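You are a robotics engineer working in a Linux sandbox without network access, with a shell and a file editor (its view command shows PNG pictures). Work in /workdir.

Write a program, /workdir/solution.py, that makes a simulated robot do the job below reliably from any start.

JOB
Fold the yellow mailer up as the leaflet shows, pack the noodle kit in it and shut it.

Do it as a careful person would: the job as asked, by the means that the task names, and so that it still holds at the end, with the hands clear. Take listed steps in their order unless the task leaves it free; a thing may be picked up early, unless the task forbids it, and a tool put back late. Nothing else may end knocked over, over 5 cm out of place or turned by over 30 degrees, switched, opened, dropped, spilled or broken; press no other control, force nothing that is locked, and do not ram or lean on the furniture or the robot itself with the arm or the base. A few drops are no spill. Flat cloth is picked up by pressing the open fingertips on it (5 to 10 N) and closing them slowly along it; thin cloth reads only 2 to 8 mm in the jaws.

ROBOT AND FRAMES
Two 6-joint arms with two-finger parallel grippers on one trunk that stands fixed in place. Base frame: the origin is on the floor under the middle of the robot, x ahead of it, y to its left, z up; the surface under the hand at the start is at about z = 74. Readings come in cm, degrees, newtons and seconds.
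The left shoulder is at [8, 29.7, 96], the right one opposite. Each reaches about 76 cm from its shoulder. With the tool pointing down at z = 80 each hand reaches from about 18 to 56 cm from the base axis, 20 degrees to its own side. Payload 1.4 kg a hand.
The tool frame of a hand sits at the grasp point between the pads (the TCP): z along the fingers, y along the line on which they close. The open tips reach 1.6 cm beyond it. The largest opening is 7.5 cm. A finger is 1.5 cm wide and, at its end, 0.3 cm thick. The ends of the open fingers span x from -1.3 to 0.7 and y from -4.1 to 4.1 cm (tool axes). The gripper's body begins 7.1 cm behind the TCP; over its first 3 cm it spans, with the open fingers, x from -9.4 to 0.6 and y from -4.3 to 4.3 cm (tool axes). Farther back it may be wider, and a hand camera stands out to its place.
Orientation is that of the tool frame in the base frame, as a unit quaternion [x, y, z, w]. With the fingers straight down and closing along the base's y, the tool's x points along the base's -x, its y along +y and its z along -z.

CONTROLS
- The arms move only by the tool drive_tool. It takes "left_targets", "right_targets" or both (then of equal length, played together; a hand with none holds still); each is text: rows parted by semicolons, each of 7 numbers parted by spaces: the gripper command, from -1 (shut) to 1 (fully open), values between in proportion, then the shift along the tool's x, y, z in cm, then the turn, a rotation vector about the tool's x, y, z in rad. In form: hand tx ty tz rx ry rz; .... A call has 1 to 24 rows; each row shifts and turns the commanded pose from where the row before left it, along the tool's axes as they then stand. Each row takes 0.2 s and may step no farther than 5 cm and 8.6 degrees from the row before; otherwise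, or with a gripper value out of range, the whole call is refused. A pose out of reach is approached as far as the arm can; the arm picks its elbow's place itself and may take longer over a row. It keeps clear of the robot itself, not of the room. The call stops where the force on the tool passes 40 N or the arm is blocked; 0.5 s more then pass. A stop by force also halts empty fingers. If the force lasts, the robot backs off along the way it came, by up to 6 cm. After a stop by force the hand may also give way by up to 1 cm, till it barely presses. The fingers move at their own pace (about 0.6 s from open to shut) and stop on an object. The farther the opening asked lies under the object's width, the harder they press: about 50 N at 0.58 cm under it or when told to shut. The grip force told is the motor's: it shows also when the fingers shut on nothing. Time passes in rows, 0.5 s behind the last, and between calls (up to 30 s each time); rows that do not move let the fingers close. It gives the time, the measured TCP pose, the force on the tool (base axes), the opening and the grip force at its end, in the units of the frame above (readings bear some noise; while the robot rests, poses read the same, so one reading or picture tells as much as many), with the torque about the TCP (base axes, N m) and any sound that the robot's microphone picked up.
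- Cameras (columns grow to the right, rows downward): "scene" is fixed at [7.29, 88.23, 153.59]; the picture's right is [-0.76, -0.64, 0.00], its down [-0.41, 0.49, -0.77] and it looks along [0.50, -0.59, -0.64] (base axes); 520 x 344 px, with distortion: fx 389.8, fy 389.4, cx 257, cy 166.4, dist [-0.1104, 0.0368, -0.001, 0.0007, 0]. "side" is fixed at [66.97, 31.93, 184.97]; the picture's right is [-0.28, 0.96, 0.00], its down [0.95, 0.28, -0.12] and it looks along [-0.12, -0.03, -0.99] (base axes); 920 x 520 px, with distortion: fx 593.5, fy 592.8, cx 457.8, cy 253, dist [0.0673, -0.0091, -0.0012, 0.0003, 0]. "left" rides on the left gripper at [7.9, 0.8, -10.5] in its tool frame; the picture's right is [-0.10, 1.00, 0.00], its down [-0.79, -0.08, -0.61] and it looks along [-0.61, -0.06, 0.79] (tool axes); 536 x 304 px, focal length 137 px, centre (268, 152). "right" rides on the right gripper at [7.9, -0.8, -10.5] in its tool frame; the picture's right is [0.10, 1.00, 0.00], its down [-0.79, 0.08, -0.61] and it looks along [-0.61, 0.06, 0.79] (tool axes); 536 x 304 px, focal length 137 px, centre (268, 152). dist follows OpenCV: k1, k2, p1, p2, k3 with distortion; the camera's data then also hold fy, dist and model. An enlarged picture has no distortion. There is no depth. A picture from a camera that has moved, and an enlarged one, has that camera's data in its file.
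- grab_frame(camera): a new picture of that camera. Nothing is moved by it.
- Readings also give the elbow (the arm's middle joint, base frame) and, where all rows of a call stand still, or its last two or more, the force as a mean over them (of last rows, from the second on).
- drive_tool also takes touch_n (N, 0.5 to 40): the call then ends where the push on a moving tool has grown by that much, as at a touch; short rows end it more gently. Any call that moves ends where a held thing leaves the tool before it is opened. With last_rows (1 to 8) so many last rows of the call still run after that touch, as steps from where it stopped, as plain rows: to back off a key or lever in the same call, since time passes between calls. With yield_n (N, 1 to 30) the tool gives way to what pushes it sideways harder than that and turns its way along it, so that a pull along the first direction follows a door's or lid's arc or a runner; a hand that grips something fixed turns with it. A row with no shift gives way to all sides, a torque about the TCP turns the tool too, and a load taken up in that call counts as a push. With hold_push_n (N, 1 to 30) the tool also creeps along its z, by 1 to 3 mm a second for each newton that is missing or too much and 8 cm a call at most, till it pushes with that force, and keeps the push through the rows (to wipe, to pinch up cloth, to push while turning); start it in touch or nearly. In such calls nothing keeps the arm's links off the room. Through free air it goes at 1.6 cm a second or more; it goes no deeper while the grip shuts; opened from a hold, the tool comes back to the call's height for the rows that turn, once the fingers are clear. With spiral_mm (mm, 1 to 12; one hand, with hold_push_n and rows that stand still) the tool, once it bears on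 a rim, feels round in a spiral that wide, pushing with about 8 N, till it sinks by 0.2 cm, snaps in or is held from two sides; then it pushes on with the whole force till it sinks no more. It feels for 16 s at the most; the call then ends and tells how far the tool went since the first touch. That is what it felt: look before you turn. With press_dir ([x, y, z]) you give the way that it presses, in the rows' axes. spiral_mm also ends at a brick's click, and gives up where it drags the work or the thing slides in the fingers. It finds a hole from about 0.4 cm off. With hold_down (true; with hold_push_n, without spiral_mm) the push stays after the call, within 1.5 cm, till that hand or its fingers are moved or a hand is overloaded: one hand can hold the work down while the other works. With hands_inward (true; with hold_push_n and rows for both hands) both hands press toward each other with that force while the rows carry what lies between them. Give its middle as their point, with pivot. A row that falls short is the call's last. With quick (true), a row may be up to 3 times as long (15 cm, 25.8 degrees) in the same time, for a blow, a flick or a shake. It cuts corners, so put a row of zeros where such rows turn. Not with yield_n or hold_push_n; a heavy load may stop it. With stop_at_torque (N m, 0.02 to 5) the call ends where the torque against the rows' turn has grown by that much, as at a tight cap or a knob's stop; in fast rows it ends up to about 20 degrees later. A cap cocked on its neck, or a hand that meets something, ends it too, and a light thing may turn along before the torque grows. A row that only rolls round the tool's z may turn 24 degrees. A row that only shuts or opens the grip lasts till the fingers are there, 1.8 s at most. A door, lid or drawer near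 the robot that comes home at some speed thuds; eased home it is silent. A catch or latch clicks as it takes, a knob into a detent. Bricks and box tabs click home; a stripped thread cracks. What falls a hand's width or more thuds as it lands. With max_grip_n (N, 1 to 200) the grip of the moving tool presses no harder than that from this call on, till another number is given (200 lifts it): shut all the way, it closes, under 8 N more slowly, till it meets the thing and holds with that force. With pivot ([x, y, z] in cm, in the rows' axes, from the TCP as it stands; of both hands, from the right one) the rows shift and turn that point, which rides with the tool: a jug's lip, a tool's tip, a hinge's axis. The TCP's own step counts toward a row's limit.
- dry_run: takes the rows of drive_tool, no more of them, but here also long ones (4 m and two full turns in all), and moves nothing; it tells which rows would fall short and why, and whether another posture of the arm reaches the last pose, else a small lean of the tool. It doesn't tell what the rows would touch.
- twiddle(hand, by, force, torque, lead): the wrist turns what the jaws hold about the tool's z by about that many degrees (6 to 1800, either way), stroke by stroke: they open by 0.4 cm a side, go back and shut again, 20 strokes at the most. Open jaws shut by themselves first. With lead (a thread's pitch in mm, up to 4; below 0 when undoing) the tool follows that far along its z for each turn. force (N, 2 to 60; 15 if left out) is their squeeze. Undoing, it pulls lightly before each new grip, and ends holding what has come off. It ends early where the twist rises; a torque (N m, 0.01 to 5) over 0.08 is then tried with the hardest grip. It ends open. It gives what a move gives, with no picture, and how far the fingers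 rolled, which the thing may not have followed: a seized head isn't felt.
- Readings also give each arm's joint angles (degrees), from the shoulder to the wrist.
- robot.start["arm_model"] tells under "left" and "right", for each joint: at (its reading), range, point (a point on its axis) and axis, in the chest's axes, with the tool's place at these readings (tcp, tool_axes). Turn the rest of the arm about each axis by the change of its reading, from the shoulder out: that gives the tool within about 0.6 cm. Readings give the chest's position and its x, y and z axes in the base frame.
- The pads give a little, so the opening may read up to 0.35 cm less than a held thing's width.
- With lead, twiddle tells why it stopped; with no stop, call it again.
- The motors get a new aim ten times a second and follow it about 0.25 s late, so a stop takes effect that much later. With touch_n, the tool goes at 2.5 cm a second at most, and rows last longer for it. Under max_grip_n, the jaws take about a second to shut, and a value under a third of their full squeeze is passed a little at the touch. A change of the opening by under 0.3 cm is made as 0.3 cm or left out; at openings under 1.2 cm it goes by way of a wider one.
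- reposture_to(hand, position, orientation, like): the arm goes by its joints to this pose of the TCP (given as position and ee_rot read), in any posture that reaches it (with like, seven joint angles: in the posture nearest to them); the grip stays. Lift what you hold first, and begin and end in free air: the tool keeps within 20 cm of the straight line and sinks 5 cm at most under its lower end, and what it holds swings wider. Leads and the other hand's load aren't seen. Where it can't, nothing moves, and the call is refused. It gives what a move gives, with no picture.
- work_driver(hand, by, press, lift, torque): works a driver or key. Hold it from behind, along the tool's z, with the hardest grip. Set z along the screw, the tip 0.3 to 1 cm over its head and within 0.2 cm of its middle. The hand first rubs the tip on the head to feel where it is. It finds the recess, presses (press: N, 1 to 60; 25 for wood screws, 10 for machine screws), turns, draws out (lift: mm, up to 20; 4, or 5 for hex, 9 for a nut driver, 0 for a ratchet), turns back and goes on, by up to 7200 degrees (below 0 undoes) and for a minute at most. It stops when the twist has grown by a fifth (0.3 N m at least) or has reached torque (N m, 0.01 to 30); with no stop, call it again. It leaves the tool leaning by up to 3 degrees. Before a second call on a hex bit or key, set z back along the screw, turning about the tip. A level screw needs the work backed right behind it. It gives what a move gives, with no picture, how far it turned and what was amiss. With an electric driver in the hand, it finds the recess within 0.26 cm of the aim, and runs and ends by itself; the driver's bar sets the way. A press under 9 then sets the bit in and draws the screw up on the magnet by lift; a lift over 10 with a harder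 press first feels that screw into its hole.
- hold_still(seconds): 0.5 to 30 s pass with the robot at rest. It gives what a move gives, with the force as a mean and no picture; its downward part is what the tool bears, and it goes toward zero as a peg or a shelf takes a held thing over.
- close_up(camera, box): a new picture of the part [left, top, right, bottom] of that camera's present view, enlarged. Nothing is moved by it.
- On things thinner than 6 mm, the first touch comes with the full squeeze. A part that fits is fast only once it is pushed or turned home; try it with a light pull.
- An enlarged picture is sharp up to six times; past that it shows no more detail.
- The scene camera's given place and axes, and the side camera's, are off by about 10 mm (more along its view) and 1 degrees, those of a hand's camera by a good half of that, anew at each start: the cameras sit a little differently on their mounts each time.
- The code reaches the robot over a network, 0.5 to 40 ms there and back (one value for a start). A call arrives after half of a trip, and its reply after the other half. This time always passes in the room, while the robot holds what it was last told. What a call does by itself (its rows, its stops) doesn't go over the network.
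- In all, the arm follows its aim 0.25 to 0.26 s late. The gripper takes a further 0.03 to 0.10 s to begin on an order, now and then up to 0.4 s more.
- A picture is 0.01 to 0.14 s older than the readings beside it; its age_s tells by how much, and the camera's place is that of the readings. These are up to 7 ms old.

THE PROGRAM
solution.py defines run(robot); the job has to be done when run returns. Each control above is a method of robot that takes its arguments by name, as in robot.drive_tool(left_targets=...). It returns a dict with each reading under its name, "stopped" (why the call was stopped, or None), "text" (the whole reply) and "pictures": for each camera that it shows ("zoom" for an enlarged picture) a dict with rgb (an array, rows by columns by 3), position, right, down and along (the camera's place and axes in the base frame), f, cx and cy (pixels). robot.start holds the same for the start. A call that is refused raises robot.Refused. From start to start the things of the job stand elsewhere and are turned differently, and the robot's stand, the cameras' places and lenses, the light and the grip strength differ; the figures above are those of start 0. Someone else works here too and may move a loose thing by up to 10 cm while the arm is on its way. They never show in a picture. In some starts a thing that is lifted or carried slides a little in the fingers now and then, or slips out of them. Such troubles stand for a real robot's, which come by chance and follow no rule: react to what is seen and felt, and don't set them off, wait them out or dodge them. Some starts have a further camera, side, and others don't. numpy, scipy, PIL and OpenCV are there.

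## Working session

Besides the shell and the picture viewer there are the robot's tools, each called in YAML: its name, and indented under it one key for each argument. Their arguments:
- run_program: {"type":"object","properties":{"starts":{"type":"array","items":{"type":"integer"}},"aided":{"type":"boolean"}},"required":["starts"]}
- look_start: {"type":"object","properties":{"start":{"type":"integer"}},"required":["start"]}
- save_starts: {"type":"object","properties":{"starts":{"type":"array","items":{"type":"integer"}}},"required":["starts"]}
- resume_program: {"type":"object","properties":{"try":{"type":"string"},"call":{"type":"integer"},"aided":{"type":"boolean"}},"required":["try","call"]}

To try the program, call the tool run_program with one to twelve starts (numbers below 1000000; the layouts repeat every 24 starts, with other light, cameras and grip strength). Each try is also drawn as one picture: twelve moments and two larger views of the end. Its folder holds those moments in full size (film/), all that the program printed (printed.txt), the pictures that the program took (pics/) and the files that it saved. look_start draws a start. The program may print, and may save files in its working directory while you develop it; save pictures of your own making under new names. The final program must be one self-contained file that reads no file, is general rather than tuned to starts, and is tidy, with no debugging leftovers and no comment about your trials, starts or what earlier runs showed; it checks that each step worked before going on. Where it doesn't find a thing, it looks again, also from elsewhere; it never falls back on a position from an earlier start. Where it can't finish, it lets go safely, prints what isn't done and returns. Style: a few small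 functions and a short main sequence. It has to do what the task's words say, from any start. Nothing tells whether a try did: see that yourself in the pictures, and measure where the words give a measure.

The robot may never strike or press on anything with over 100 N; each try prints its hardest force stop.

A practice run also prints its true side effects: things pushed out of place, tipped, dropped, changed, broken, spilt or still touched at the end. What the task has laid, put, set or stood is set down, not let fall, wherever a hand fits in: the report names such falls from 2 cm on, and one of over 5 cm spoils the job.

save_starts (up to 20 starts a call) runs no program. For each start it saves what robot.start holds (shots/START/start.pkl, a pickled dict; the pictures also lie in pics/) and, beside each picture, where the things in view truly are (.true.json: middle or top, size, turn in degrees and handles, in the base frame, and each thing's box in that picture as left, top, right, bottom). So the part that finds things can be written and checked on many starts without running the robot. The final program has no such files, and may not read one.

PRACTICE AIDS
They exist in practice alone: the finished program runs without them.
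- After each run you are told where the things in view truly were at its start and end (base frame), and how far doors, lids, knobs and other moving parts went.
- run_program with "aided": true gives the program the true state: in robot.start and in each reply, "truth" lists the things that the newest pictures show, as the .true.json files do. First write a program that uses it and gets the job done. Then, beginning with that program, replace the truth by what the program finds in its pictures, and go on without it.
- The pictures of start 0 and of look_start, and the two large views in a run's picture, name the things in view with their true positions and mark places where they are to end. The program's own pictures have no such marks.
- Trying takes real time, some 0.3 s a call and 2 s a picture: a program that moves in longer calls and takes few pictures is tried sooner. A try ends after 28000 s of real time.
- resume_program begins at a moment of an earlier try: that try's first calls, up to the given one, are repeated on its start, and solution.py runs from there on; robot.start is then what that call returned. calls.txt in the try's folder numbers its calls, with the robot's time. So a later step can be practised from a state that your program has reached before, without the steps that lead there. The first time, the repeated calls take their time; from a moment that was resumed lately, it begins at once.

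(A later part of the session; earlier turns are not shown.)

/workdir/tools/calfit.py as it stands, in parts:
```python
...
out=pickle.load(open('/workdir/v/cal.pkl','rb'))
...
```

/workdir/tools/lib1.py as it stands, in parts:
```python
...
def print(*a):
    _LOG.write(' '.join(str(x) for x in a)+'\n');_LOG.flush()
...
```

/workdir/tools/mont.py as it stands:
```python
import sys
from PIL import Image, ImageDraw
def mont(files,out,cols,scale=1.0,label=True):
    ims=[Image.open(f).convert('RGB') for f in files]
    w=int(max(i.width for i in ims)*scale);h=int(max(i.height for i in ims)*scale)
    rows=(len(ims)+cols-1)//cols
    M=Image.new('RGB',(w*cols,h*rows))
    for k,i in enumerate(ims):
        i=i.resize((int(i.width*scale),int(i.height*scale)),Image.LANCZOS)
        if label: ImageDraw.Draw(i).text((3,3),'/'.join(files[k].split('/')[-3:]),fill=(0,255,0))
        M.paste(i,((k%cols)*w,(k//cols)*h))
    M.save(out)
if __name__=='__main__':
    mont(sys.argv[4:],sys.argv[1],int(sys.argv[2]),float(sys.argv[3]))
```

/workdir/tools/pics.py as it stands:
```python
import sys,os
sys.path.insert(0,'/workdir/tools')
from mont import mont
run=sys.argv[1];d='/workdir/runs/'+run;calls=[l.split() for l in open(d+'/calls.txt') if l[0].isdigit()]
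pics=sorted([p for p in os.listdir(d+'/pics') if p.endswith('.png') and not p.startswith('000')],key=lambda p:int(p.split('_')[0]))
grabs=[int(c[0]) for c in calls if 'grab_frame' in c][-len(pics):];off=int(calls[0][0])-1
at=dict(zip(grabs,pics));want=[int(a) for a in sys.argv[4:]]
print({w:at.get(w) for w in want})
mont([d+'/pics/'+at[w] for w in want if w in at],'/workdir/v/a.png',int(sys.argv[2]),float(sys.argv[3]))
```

```bash
cd /workdir && cat > tools/near.py <<'EOF'
import sys,os
run=sys.argv[1];d='/workdir/runs/'+run;calls=[l.split() for l in open(d+'/calls.txt') if l[0].isdigit()]
pics=sorted([p for p in os.listdir(d+'/pics') if p.endswith('.png') and not p.startswith('000')],key=lambda p:int(p.split('_')[0]))
it=iter(pics);a,b=int(sys.argv[2]),int(sys.argv[3]);out=[]
for c in calls:
    p=next(it) if 'grab_frame' in c else None
    if a<=int(c[0])<=b and (p or c[3]!='hold_still'): out.append(f"{c[0]}@{c[1]}:"+(p.split('_')[1][0] if p else c[3][0].upper()))
print(' '.join(out))
EOF
python3 tools/near.py 173_start143 555 690; echo; python3 tools/near.py 173_start141 490 560; echo; python3 tools/near.py 173_start148 560 600; ls runs/173_start143 runs/173_start143/film; grep -v "^[0-9]* [0-9.]* s [a-z_]*$" runs/173_start143/calls.txt | head
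```

```text
555@1063.9:D 556@1069.4:D 557@1072.2:D 558@1072.2:s 560@1073.3:l 562@1074.3:r 563@1080.0:D 565@1081.0:r 566@1084.7:D 568@1085.7:r 569@1090.0:D 570@1090.0:s 572@1091.1:l 574@1092.2:r 575@1097.8:D 577@1098.9:r 578@1102.6:D 580@1103.6:r 581@1107.9:D 582@1111.9:D 584@1112.9:r 585@1117.5:D 587@1118.6:r 588@1119.8:s 590@1120.8:l 591@1129.8:D 593@1130.9:r 594@1135.5:D 596@1136.5:r 597@1143.4:D 598@1145.8:D 599@1148.5:D 600@1151.6:D 601@1153.1:D 602@1153.2:s 604@1154.2:l 605@1157.2:D 606@1162.8:D 607@1165.5:D 608@1165.5:s 610@1166.6:l 612@1167.7:r 613@1173.3:D 615@1174.4:r 616@1178.2:D 618@1179.2:r 619@1183.4:D 620@1183.5:s 622@1184.5:l 624@1185.6:r 625@1191.1:D 627@1192.2:r 628@1196.0:D 630@1197.0:r 631@1201.3:D 632@1205.5:D 634@1206.5:r 635@1211.1:D 637@1212.1:r 638@1213.2:s 640@1214.3:l 641@1223.5:D 643@1224.6:r 644@1229.2:D 646@1230.3:r 647@1237.4:D 648@1239.7:D 649@1242.4:D 650@1245.6:D 651@1247.1:D 652@1247.1:s 654@1248.2:l 655@1250.8:D 657@1251.8:r 658@1252.2:s 660@1253.3:l 661@1257.5:D 663@1258.6:r 664@1258.9:s 666@1260.0:l 667@1261.9:D 669@1263.0:r 670@1266.2:D 672@1267.3:r 673@1269.2:D 674@1272.9:D 675@1276.9:D 676@1276.9:s 678@1278.0:l 680@1279.1:r 681@1284.9:D 683@1286.0:r 684@1290.7:D 685@1290.7:s 687@1291.8:l 689@1292.8:r 690@1298.5:D

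490@956.7:D 491@961.5:D 492@961.6:s 494@962.6:l 495@965.1:D 497@966.2:r 498@970.5:D 499@973.8:D 500@977.0:D 501@977.0:s 503@978.1:l 505@979.2:r 506@984.8:D 508@985.8:r 509@989.6:D 511@990.7:r 512@995.0:D 513@995.0:s 515@996.1:l 517@997.2:r 518@1002.9:D 520@1003.9:r 521@1007.7:D 523@1008.8:r 524@1012.9:D 525@1016.7:D 527@1017.8:r 528@1022.4:D 530@1023.4:r 531@1024.4:s 533@1025.5:l 534@1034.4:D 536@1035.4:r 537@1040.0:D 539@1041.0:r 540@1048.1:D 541@1050.5:D 542@1053.2:D 543@1056.3:D 544@1057.9:D 545@1057.9:s 547@1059.0:l 548@1061.8:D 550@1062.8:r 551@1063.3:s 553@1064.3:l 554@1068.7:D 556@1069.7:r 557@1070.2:s 559@1071.3:l 560@1073.2:D

560@1063.2:D 561@1063.3:s 563@1064.3:l 565@1065.3:r 566@1071.2:D 568@1072.2:r 569@1077.0:D 570@1080.1:D 571@1085.0:D 572@1089.6:D 573@1092.5:D 574@1095.4:D 575@1100.6:D 576@1100.6:s 578@1101.7:l 580@1102.7:r 581@1108.0:D 582@1112.3:D 583@1113.2:D 584@1114.2:D 585@1114.2:s 587@1115.2:r 588@1120.0:D 589@1124.9:D 591@1135.4:D 592@1137.9:D 593@1141.3:D 594@1141.3:s 596@1142.3:l 598@1143.4:r 599@1148.4:D 600@1153.2:D
runs/173_start143:
calls.txt
film
film.png
pics
printed.txt
solution.py

runs/173_start143/film:
00_0s.png
01_89s.png
02_254s.png
03_417s.png
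04_666s.png
05_852s.png
06_1060s.png
07_1166s.png
08_1252s.png
09_1291s.png
10_1384s.png
11_1507s.png
```

```bash
cd /workdir && python3 tools/pics.py 173_start143 4 0.62 544 549 554 560 562 565 604 610 612 615 657 663 && cp v/a.png v/b.png; python3 tools/near.py 173_start143 535 556; python3 tools/pics.py 173_start141 4 0.62 494 497 503 505 508 523 550 556; cp v/a.png v/c.png; python3 tools/pics.py 173_start148 3 0.8 561 563 565 576 578 580
```

```text
{544: '591_right.png', 549: None, 554: '601_left.png', 560: '607_left.png', 562: '609_right.png', 565: '612_right.png', 604: '651_left.png', 610: '657_left.png', 612: '659_right.png', 615: '662_right.png', 657: '704_right.png', 663: '710_right.png'}
535@1026.5:D 536@1027.4:D 537@1027.5:s 539@1028.5:l 541@1029.6:r 542@1036.6:D 544@1037.6:r 545@1042.2:D 547@1043.2:r 548@1049.7:D 549@1052.4:D 550@1055.7:D 551@1059.7:D 552@1059.7:s 554@1060.8:l 555@1063.9:D 556@1069.4:D
{494: '539_left.png', 497: '542_right.png', 503: '548_left.png', 505: '550_right.png', 508: '553_right.png', 523: '568_right.png', 550: '595_right.png', 556: '601_right.png'}
{561: '606_scene.png', 563: '608_left.png', 565: '610_right.png', 576: '621_scene.png', 578: '623_left.png', 580: '625_right.png'}
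```

View /workdir/v/b.png

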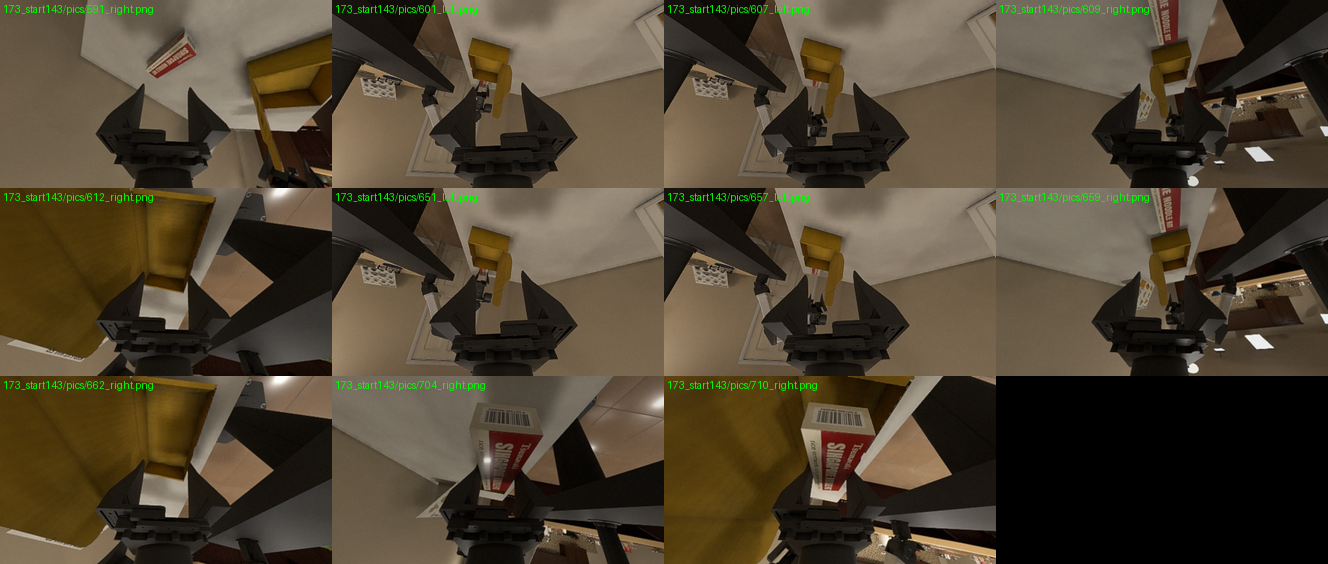

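View /workdir/v/c.png

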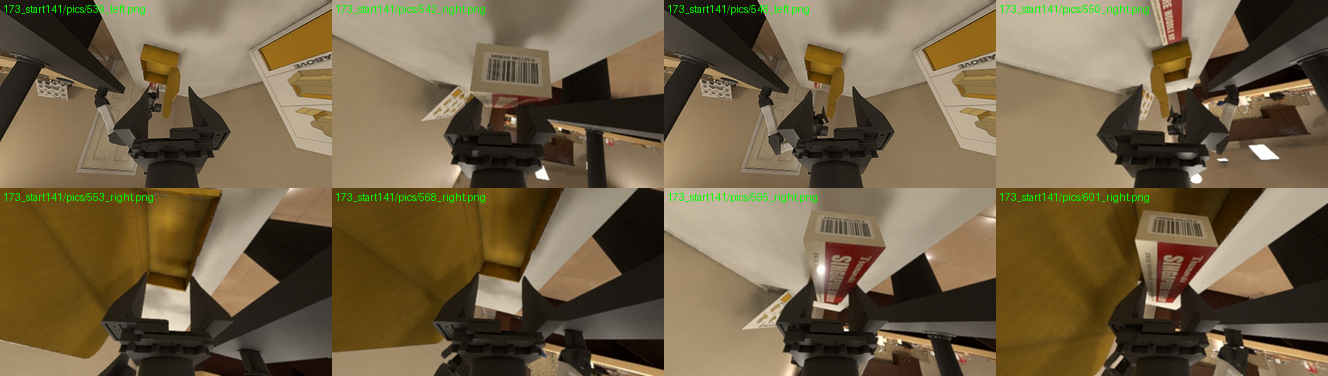

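View /workdir/v/a.png

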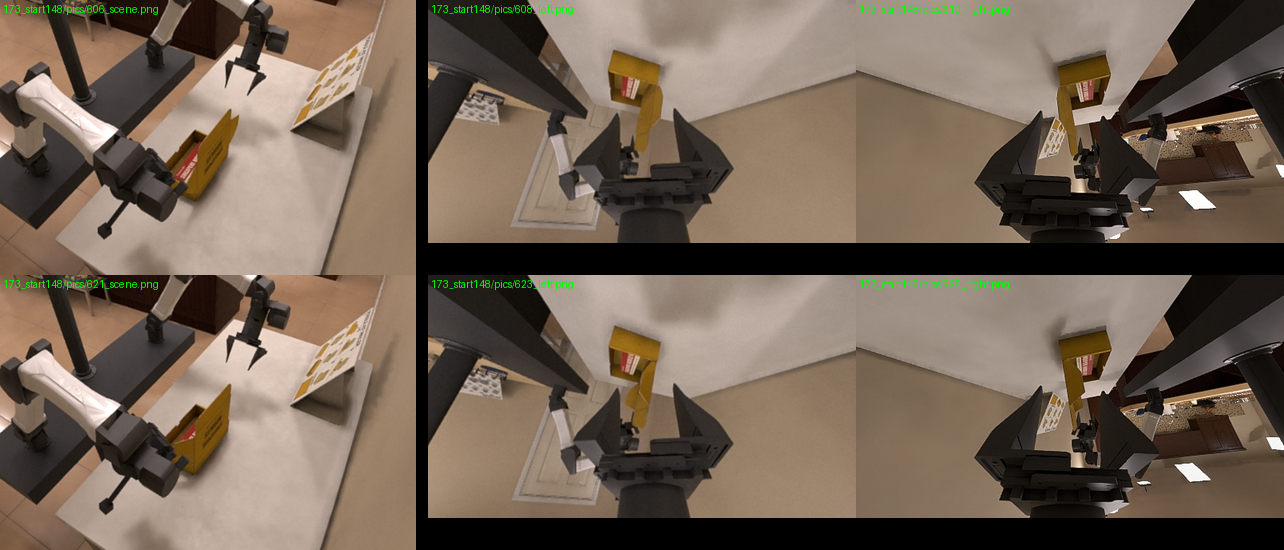

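```bash
cd /workdir && cat > solution.py <<'EOF'
def run(robot):
    print(robot.start['stopped'])
    print(robot.start['text'][:1800])
EOF
```

```text
(no output)
```

resume_program:
  try: "173_start143"
  call: 555

```text
start 143: the program ran to its end; ended at 1064 s after 0 calls; force stops 0; side effects: none; picture: runs/174_start143/film.png
truly, at the start (base frame, cm): yellow mailer middle [46.8, 17.3, 74.1], turned -137.0 degrees; noodle kit middle [58.9, -24.4, 75.9], turned -83.0 degrees; yellow mailer inside top [47.0, 17.0, 74.2], turned -137.0 degrees; yellow mailer front wall middle [40.1, 24.3, 74.1], turned to 0.0 degrees (shut 90.0, open 0.0); yellow mailer right front ear middle [30.5, 15.1, 74.1], turned to -0.0 degrees (shut 90.0, open 0.0); yellow mailer right outer wall middle [36.8, 7.9, 74.1], turned to 0.0 degrees (shut 90.0, open 0.0); yellow mailer right wall top middle [34.4, 5.6, 74.1], turned to 0.0 degrees (shut 90.0, open 0.0); yellow mailer right inner wall middle [32.0, 3.3, 74.1], turned to 0.0 degrees (shut 90.0, open 0.0); yellow mailer left front ear middle [49.9, 33.4, 74.1], turned to -0.0 degrees (shut 90.0, open 0.0); yellow mailer right back ear middle [43.7, 1.2, 74.1], turned to 0.0 degrees (shut 90.0, open 0.0); yellow mailer back wall middle [53.4, 10.2, 74.1], turned to -0.0 degrees (shut 90.0, open 0.0); yellow mailer left outer wall middle [56.7, 26.7, 74.1], turned to 0.0 degrees (shut 90.0, open 0.0); yellow mailer left wall top middle [59.1, 29.0, 74.1], turned to 0.0 degrees (shut 90.0, open 0.0); yellow mailer left inner wall middle [61.5, 31.2, 74.1], turned to 0.0 degrees (shut 90.0, open 0.0); yellow mailer left back ear middle [63.0, 19.5, 74.1], turned to 0.0 degrees (shut 90.0, open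 0.0); yellow mailer lid middle [60.0, 3.3, 74.1], turned to 0.0 degrees (shut 90.0, open 0.0)
truly, at the end (base frame, cm): yellow mailer middle [41.9, 0.1, 74.1], turned -90.0 degrees; noodle kit middle [41.8, -24.0, 75.9], turned 88.0 degrees; yellow mailer inside top [42.3, 0.1, 74.2], turned -90.0 degrees; yellow mailer left lid wing middle [48.9, 12.2, 87.0], turned to -3.8 degrees (shut 90.0, open 0.0); yellow mailer right lid wing middle [49.0, -12.0, 87.0], turned to -4.3 degrees (shut 90.0, open 0.0); yellow mailer right wall top middle [42.0, -10.3, 80.3], turned to 87.6 degrees (shut 90.0, open 0.0); yellow mailer right outer wall middle [42.0, -10.5, 77.2], turned to 89.6 degrees (shut 90.0, open 0.0); yellow mailer right inner wall middle [42.0, -10.1, 77.3], turned to 92.7 degrees (shut 90.0, open 0.0); yellow mailer right front ear middle [38.3, -10.3, 77.1], turned to 89.6 degrees (shut 90.0, open 0.0); yellow mailer right back ear middle [45.6, -10.3, 77.1], turned to 89.6 degrees (shut 90.0, open 0.0); yellow mailer left wall top middle [41.9, 10.5, 80.3], turned to 87.9 degrees (shut 90.0, open 0.0); yellow mailer left outer wall middle [41.9, 10.7, 77.2], turned to 89.6 degrees (shut 90.0, open 0.0); yellow mailer left back ear middle [45.6, 10.5, 77.1], turned to 89.6 degrees (shut 90.0, open 0.0); yellow mailer left inner wall middle [41.9, 10.2, 77.3], turned to 91.9 degrees (shut 90.0, open 0.0); yellow mailer left front ear middle [38.2, 10.4, 77.1], turned to 89.6 degrees (shut 90.0, open 0.0); yellow mailer tuck flap middle [48.9, 0.1, 96.1], turned to 0.6 degrees (shut 90.0, open 0.0)
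truly, parts that move: yellow mailer front wall turns from 90 (shut) to 0 (open) degrees: 0 at the start, 0 to 144.3 on the way, 89.5 at the end; yellow mailer right front ear turns from 90 (shut) to 0 (open) degrees: -0 at the start, -12.8 to 153.7 on the way, 89.6 at the end; yellow mailer right outer wall turns from 90 (shut) to 0 (open) degrees: 0 at the start, 0 to 90.4 on the way, 89.6 at the end; yellow mailer right wall top turns from 90 (shut) to 0 (open) degrees: 0 at the start, -0.1 to 103.8 on the way, 87.6 at the end; yellow mailer right inner wall turns from 90 (shut) to 0 (open) degrees: 0 at the start, -0.2 to 112.7 on the way, 92.7 at the end; yellow mailer left front ear turns from 90 (shut) to 0 (open) degrees: -0 at the start, -12.8 to 151.4 on the way, 89.6 at the end; yellow mailer right back ear turns from 90 (shut) to 0 (open) degrees: 0 at the start, -26.2 to 153.3 on the way, 89.6 at the end; yellow mailer back wall turns from 90 (shut) to 0 (open) degrees: -0 at the start, -0 to 148.6 on the way, 89.4 at the end
stopped in row 5 (right hand): the held thing left the tool; the commanded pose is now the measured one
time: 1063.9
left_position: [44.43, 23.69, 94.19]
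left_ee_rot: [0.542, 0.779, -0.251, 0.192]
left_ft_force: [-0.1, 0.7, -0.3]
left_torque: [-0.01, 0.01, 0.01]
left_gripper_width: 7.5
left_grip_force: 0.0
left_joint angles: [-0.5, 27.3, 0.0, 81.2, 70.0, 53.2, -69.7]
left_elbow: [20.1, 30.09, 119.49]
right_position: [41.54, -24.48, 85.19]
right_ee_rot: [0.704, -0.636, -0.146, -0.279]
right_ft_force: [-0.9, 0.3, 0.0]
right_torque: [-0.03, 0.0, 0.01]
right_gripper_width: 4.31
right_grip_force: 0.1
right_joint angles: [-1.0, 16.6, 0.0, 118.2, 35.3, 54.4, -93.6]
right_elbow: [15.52, -30.21, 121.3]
right joints allow a turn about the tool's z of: [220.0, -20.0]
chest position: [0.0, -0.01, 95.99]
chest axes: [[1.0, 0.0, 0.0], [0.0, 1.0, 0.0], [0.0, 0.0, 1.0]]
stopped in row 5 (right hand): the held thing left the tool; the commanded pose is now the measured one
```

resume_program:
  try: "173_start148"
  call: 572

```text
start 148: the program ran to its end; ended at 1090 s after 0 calls; force stops 0; side effects: kit right dust is still touched; kit left dust is still touched; picture: runs/175_start148/film.png
truly, at the start (base frame, cm): yellow mailer middle [47.4, 7.8, 74.1], turned 137.0 degrees; noodle kit middle [34.3, -27.0, 75.9], turned 46.0 degrees; yellow mailer inside top [47.1, 7.5, 74.2], turned 137.0 degrees; yellow mailer tuck flap middle [28.1, -13.3, 74.1], turned to -0.0 degrees (shut 90.0, open 0.0); yellow mailer lid middle [34.4, -6.4, 74.1], turned to 0.0 degrees (shut 90.0, open 0.0); yellow mailer left lid wing middle [43.1, -14.8, 74.1], turned to 0.0 degrees (shut 90.0, open 0.0); yellow mailer right lid wing middle [25.3, 1.6, 74.1], turned to 0.0 degrees (shut 90.0, open 0.0); yellow mailer back wall middle [40.8, 0.6, 74.1], turned to -0.0 degrees (shut 90.0, open 0.0); yellow mailer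 left back ear middle [50.7, -8.3, 74.1], turned to 0.0 degrees (shut 90.0, open 0.0); yellow mailer right back ear middle [31.1, 9.7, 74.1], turned to 0.0 degrees (shut 90.0, open 0.0); yellow mailer right inner wall middle [32.4, 21.5, 74.1], turned to 0.0 degrees (shut 90.0, open 0.0); yellow mailer left outer wall middle [57.5, -1.5, 74.1], turned to 0.0 degrees (shut 90.0, open 0.0); yellow mailer right wall top middle [34.9, 19.3, 74.1], turned to 0.0 degrees (shut 90.0, open 0.0); yellow mailer right front ear middle [44.1, 23.8, 74.1], turned to -0.0 degrees (shut 90.0, open 0.0); yellow mailer left wall top middle [59.9, -3.8, 74.1], turned to 0.0 degrees (shut 90.0, open 0.0); yellow mailer right outer wall middle [37.3, 17.0, 74.1], turned to 0.0 degrees (shut 90.0, open 0.0)
truly, at the end (base frame, cm): yellow mailer middle [41.8, 0.2, 74.1], turned -92.0 degrees; noodle kit middle [41.4, 0.3, 76.1], turned 89.0 degrees; yellow mailer inside top [42.2, 0.2, 74.2], turned -92.0 degrees; yellow mailer left lid wing middle [46.3, 9.6, 87.0], turned to 95.6 degrees (shut 90.0, open 0.0); yellow mailer right lid wing middle [45.6, -9.5, 87.0], turned to 94.2 degrees (shut 90.0, open 0.0); yellow mailer right wall top middle [41.5, -10.1, 80.3], turned to 87.7 degrees (shut 90.0, open 0.0); yellow mailer left wall top middle [42.2, 10.6, 80.3], turned to 87.3 degrees (shut 90.0, open 0.0); yellow mailer lid middle [48.3, 0.0, 86.8], turned to 1.3 degrees (shut 90.0, open 0.0); yellow mailer right inner wall middle [41.5, -9.9, 77.3], turned to 92.5 degrees (shut 90.0, open 0.0); yellow mailer right outer wall middle [41.5, -10.3, 77.2], turned to 89.6 degrees (shut 90.0, open 0.0); yellow mailer right back ear middle [45.1, -10.2, 77.1], turned to 89.6 degrees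 (shut 90.0, open 0.0); yellow mailer left inner wall middle [42.2, 10.3, 77.3], turned to 92.3 degrees (shut 90.0, open 0.0); yellow mailer left outer wall middle [42.2, 10.8, 77.2], turned to 89.6 degrees (shut 90.0, open 0.0); yellow mailer left back ear middle [45.8, 10.5, 77.1], turned to 89.6 degrees (shut 90.0, open 0.0); yellow mailer right front ear middle [37.8, -10.0, 77.1], turned to 89.6 degrees (shut 90.0, open 0.0); yellow mailer tuck flap middle [48.1, 0.0, 96.1], turned to 0.5 degrees (shut 90.0, open 0.0)
truly, parts that move: yellow mailer tuck flap turns from 90 (shut) to 0 (open) degrees: -0 at the start, -0 to 1.3 on the way, 0.5 at the end; yellow mailer lid turns from 90 (shut) to 0 (open) degrees: 0 at the start, -4.3 to 9.1 on the way, 1.3 at the end; yellow mailer left lid wing turns from 90 (shut) to 0 (open) degrees: 0 at the start, -16.8 to 95.6 on the way, 95.6 at the end; yellow mailer right lid wing turns from 90 (shut) to 0 (open) degrees: 0 at the start, -17.2 to 94.2 on the way, 94.2 at the end; yellow mailer back wall turns from 90 (shut) to 0 (open) degrees: -0 at the start, -0 to 149.5 on the way, 89.8 at the end; yellow mailer left back ear turns from 90 (shut) to 0 (open) degrees: 0 at the start, -27.7 to 156.5 on the way, 89.6 at the end; yellow mailer right back ear turns from 90 (shut) to 0 (open) degrees: 0 at the start, -27.7 to 159.3 on the way, 89.6 at the end; yellow mailer right inner wall turns from 90 (shut) to 0 (open) degrees: 0 at the start, -0.8 to 110.8 on the way, 92.5 at the end
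stopped in row 20 (left hand): the arm was blocked (arm near the other arm); the commanded pose is now the measured one
time: 1089.6
left_position: [44.12, 8.84, 89.52]
left_ee_rot: [-0.01, 0.907, 0.013, 0.421]
left_ft_force: [0.4, -0.7, 1.9]
left_torque: [-0.1, 0.02, 0.02]
left_gripper_width: 0.13
left_grip_force: 28.7
left_joint angles: [37.5, 14.7, 0.0, 118.6, 4.5, 119.4, 27.2]
left_elbow: [12.9, 24.68, 121.51]
right_position: [42.97, -8.3, 89.21]
right_ee_rot: [0.056, 0.908, -0.002, 0.416]
right_ft_force: [0.2, 0.9, 0.8]
right_torque: [0.1, 0.0, -0.03]
right_gripper_width: 0.14
right_grip_force: 28.4
right_joint angles: [39.1, 14.1, 0.0, 119.5, 6.0, 121.0, 34.4]
right_elbow: [12.5, -24.71, 121.6]
left joints allow a turn about the tool's z of: [20.0, -90.0]
right joints allow a turn about the tool's z of: [80.0, -40.0]
chest position: [-0.01, 0.01, 96.02]
chest axes: [[1.0, 0.0, 0.0001], [0.0, 1.0, 0.0], [-0.0001, 0.0, 1.0]]
stops so far: 1
stopped in row 20 (left hand): the arm was blocked (arm near the other arm); the commanded pose is now the measured one
```

```bash
cd /workdir && cp solution_172_validated.py solution.py
```

```text
(no output)
```

```bash
cd /workdir && for d in runs/171_* runs/161_* ; do grep -A2 "wings in" $d/log.txt | cut -c1-170 | grep -E "wings in|LOOK"; done | sed 's/|.*//' ; grep -l "other arm" runs/1[4-7]*/log.txt | wc -l; ls runs/1[4-7]*/log.txt | wc -l; grep -h -B1 "other arm" runs/1[4-7]*/log.txt | cut -c1-150 | head -30
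```

```text
#671 wings in: M(42.1 0.3 -91 0) Lwi=97 Rwi=101  
#678 LOOK 1.09 (42.0 0.2 -90) err(0.1 -0.1 0.0) LFea=85/90? Lwi=54/54 Rwi=55/56
#658 wings in: M(40.6 -0.3 -92 0) Lwi=97 Rwi=100 ba=89 li=2  
#665 LOOK 0.94 (40.3 -0.1 -91) err(-0.1 0.1 -0.3) LBea=81/90? LFea=84/90? Lwi=59/54 RBea=81/90? RFea=83/90? Rwi=56/56
#657 wings in: M(42.2 0.6 -89 0) Lwi=99 Rwi=101 ba=87 li=4  
#664 LOOK 1.05 (42.2 0.6 -90) err(-0.1 -0.0 -0.8) Lwi=56/55 RBea=82/90? RFea=96/90? Rwi=55/56
#612 wings in: Lwi=101 Rwi=98  
#619 LOOK 1.08 (41.1 0.5 -93) err(0.1 -0.1 0.2) Lwi=55/56 RBea=85/90? RFea=96/90? Rwi=54/55
#652 wings in: M(42.5 0.1 -89 0) Lwi=99 Rwi=101  
#659 LOOK 0.98 (42.5 0.1 -89) err(0.1 0.1 0.3) LBea=85/90? LFea=85/90? Lli=96/92 Lsi=94/90 Lwi=58/55 Rri=83/88 Rwi=54/56
#775 wings in: M(41.8 -0.1 -90 0) Lwi=98 Rwi=101 li=2  
#782 LOOK 1.17 (41.7 -0.2 -91) err(-0.0 -0.1 -0.9) LFea=82/90? Lwi=55/55 RBea=96/90? RFea=85/90? Rwi=57/56
8
105
#477 swept: Rsi=82  | r(11.7 -1.5 4.9) lag(0.1 -0.4 0.3) F(1 1 -2)
  !#484  right hand out of reach, approached as far as the arm can: row 4 (row 4: the arm would meet the other arm; short by 0.0 cm and 3.0 degrees)
  !#486  right hand out of reach, approached as far as the arm can: row 2 (row 2: the arm would meet the other arm; short by 0.5 cm and 1.0 degrees)
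  !#488  right hand out of reach, approached as far as the arm can: row 2 (row 2: the arm would meet the other arm; short by 0.6 cm and 2.0 degrees)
  !#490  right hand out of reach, approached as far as the arm can: row 1 (row 1: the arm would meet the other arm; short by 0.6 cm and 2.0 degrees)
  !#492  right hand out of reach, approached as far as the arm can: row 1 (row 1: the arm would meet the other arm; short by 0.6 cm and 2.0 degrees)
--
  !slack #592 right 0/3 -5 [64. 79. 28. 35. 22. 42.] [38. 28. 77.]
  !#594  right hand out of reach, approached as far as the arm can: row 4 (row 4: the arm would meet the other arm; short by 1.4 cm and 1.0 degrees)
  !#596  right hand out of reach, approached as far as the arm can: row 1 (row 1: the arm would meet the other arm; short by 2.2 cm and 1.0 degrees)
--
#523 (142, 4.1, 16): Rli=39  | r(9.2 -2.2 3.1) lag(0.0 0.1 -0.3) F(1 -1 0) w2.94
  !#524  right hand out of reach, approached as far as the arm can: row 4 (row 4: the arm would meet the other arm; short by 0.1 cm and 3.0 degrees)
#526 (158, 4.2, -9): Rli=48  | r(9.6 -2.1 3.1) lag(0.0 -0.0 -0.0) F(1 -1 -0) w2.67
  !#527  right hand out of reach, approached as far as the arm can: row 3 (row 3: the arm would meet the other arm; short by 0.4 cm and 2.0 degrees)
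  !#529  right hand out of reach, approached as far as the arm can: row 1 (row 1: the arm would meet the other arm; short by 0.5 cm and 2.0 degrees)
  !#531  right hand out of reach, approached as far as the arm can: row 1 (row 1: the arm would meet the other arm; short by 0.3 cm and 1.0 degrees)
--
#408 (142, 4.1, 16): Lli=41  | l(-9.2 -2.0 2.8) lag(-0.1 -0.2 -0.0) F(-0 -2 2) w3.15
  !#409  left hand out of reach, approached as far as the arm can: row 4 (row 4: the arm would meet the other arm; short by 0.1 cm and 3.0 degrees)
#411 (158, 4.2, -9): Lli=51 Lri=103  | l(-9.6 -2.0 2.8) lag(-0.0 -0.0 -0.0) F(1 0 1) w2.67
  !#412  left hand out of reach, approached as far as the arm can: row 2 (row 2: the arm would meet the other arm; short by 0.3 cm and 1.0 degrees)
  !#413 stopped (left hand): the held thing left the tool; the commanded pose is now the measured one stopped (left hand): the held thing left the too
  !#414  left hand out of reach, approached as far as the arm can: row 1 (row 1: the arm would meet the other arm; short by 0.8 cm and 3.0 degrees)
  !#416  left hand out of reach, approached as far as the arm can: row 1 (row 1: the arm would meet the other arm; short by 0.7 cm and 3.0 degrees)
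  !#418  left hand out of reach, approached as far as the arm can: row 1 (row 1: the arm would meet the other arm; short by 0.6 cm and 3.0 degrees)
--
#624 wings pinched: M(41.9 0.3 -91 0) Lwi=-0 Rwi=0  | l(-13.4 6.7 13.5) lag(-0.0 -0.1 0.0) F(-0 1 3) w0.14 | r(13.2 6.6 13.5) lag(-0.0 -0.2 0.0) F(-1 
  !#625  left hand out of reach, approached as far as the arm can: row 20 (row 20: the arm would meet the other arm; short by 0.3 cm and 3.0 degrees)
--
```

```bash
cd /workdir && cmp solution.py solution_172_validated.py && echo SAME && wc -l solution.py && python3 -m py_compile solution.py && echo COMPILES && grep -nE "open\(|pickle|np\.load|imread|imwrite|truth|\.save\(" solution.py; grep -niE "start [0-9]|trial|earlier run|debug" solution.py; sed -n 1,40p solution.py; tail -n 70 solution.py
```

```text
SAME
1443 solution.py
COMPILES
518:        def misses(trial):
519:            points = np.concatenate(arrange(trial))
523:        def costs(trial):
524:            miss, scale = misses(trial), reach / 4
525:            return np.r_[np.sign(miss) * scale * np.sqrt(np.log1p((miss / scale) ** 2)), (trial - guess) / spread]
694:            place = climb(lambda trial: cover(views, 'yellow', faces(trial, {})), place, (1.5, 1.5, 6))
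import re
from contextlib import contextmanager, suppress
from functools import partial
from itertools import cycle, islice, product

import cv2
import numpy as np
from scipy.optimize import least_squares, minimize
from scipy.spatial.transform import Rotation

HANDS = ('left', 'right')
UP = np.array([0., 0., 1.])
TABLE_Z = 74.


class Trouble(Exception):
    """A step that could not be done."""


def vec(*values):
    return np.array(values, float)


def unit(v):
    return v / np.linalg.norm(v)


def sin(degrees):
    return np.sin(np.radians(degrees))


def cos(degrees):
    return np.cos(np.radians(degrees))


def wrap(degrees):
    return (degrees + 180) % 360 - 180


def rotation(radians):
            break
    arms.wait(20)
    arms.move('right', [lifted(arms.aim('right'), 8)], step=1.5)


# ---- The job ----

def attempt(arms, what, step, done, tries=5):
    """Does a step until it is seen to have worked."""
    for _ in range(tries):
        try:
            step()
        except Trouble:
            let_go(arms)
        if done():
            return
    raise Trouble(what)


def fold(mailer, step, wanted, others=()):
    """Works on creases until each stands at its wanted angle at least. Others give meanwhile and come to about their angle."""
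    def done():
        mailer.look({**{name: least + 12 for name, least in wanted.items()}, **dict(others)})
        return all(mailer.folds[name] > least for name, least in wanted.items())

    attempt(mailer.arms, 'not folded: ' + ', '.join(wanted), step, done)


def lock_side(mailer, hand):
    def done():
        mailer.look(locked)
        return mailer.arms.clicks > clicks

    clicks, locked = mailer.arms.clicks, {f'{hand} side': 90, f'{hand} rim': 88, f'{hand} liner': 92, 'back': 88}
    attempt(mailer.arms, f'the {hand} side is not locked', partial(roll_side, mailer, hand), done)
    mailer.folds.update(locked)


def fold_tray(mailer):
    fold(mailer, partial(raise_ends, mailer), {'back': 4, 'front': 12})
    fold(mailer, partial(fold_back_wall, mailer), {'back': 72}, {'lid': 0, 'left back ear': -10, 'right back ear': -10})
    fold(mailer, partial(fold_front_wall, mailer), {'front': 68})
    for hand in HANDS[::-1]:
        fold(mailer, partial(fold_ears, mailer, hand), {f'{hand} front ear': 72, f'{hand} back ear': 72}, {'back': 80})
    for hand in HANDS:
        fold(mailer, partial(raise_side, mailer, hand), {f'{hand} side': 22}, {'back': 80})
    for hand in HANDS:
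        lock_side(mailer, hand)


def fold_lid(mailer):
    fold(mailer, partial(crease_wings, mailer), {'left wing': 38, 'right wing': 38})
    for hand in HANDS[::-1]:
        fold(mailer, partial(press_wing, mailer, hand), {f'{hand} wing': 66})
    fold(mailer, partial(crease_tuck, mailer), {'tuck': 45})
    fold(mailer, partial(shut_lid, mailer), {'lid': 80, 'tuck': 78})


def run(robot):
    arms = Arms(robot)
    try:
        mailer = Mailer(arms, calibrate(arms))
        attempt(arms, 'the noodle kit is in the way', partial(set_kit_aside, arms), partial(kit_is_aside, arms))
        fold_tray(mailer)
        attempt(arms, 'the noodle kit is not packed', partial(pack_kit, mailer), partial(kit_is_packed, mailer))
        fold_lid(mailer)
        print('The noodle kit is packed and the mailer is shut.')
    except Trouble as trouble:
        let_go(arms)
        print(f'The job is not finished; {trouble}.')
```

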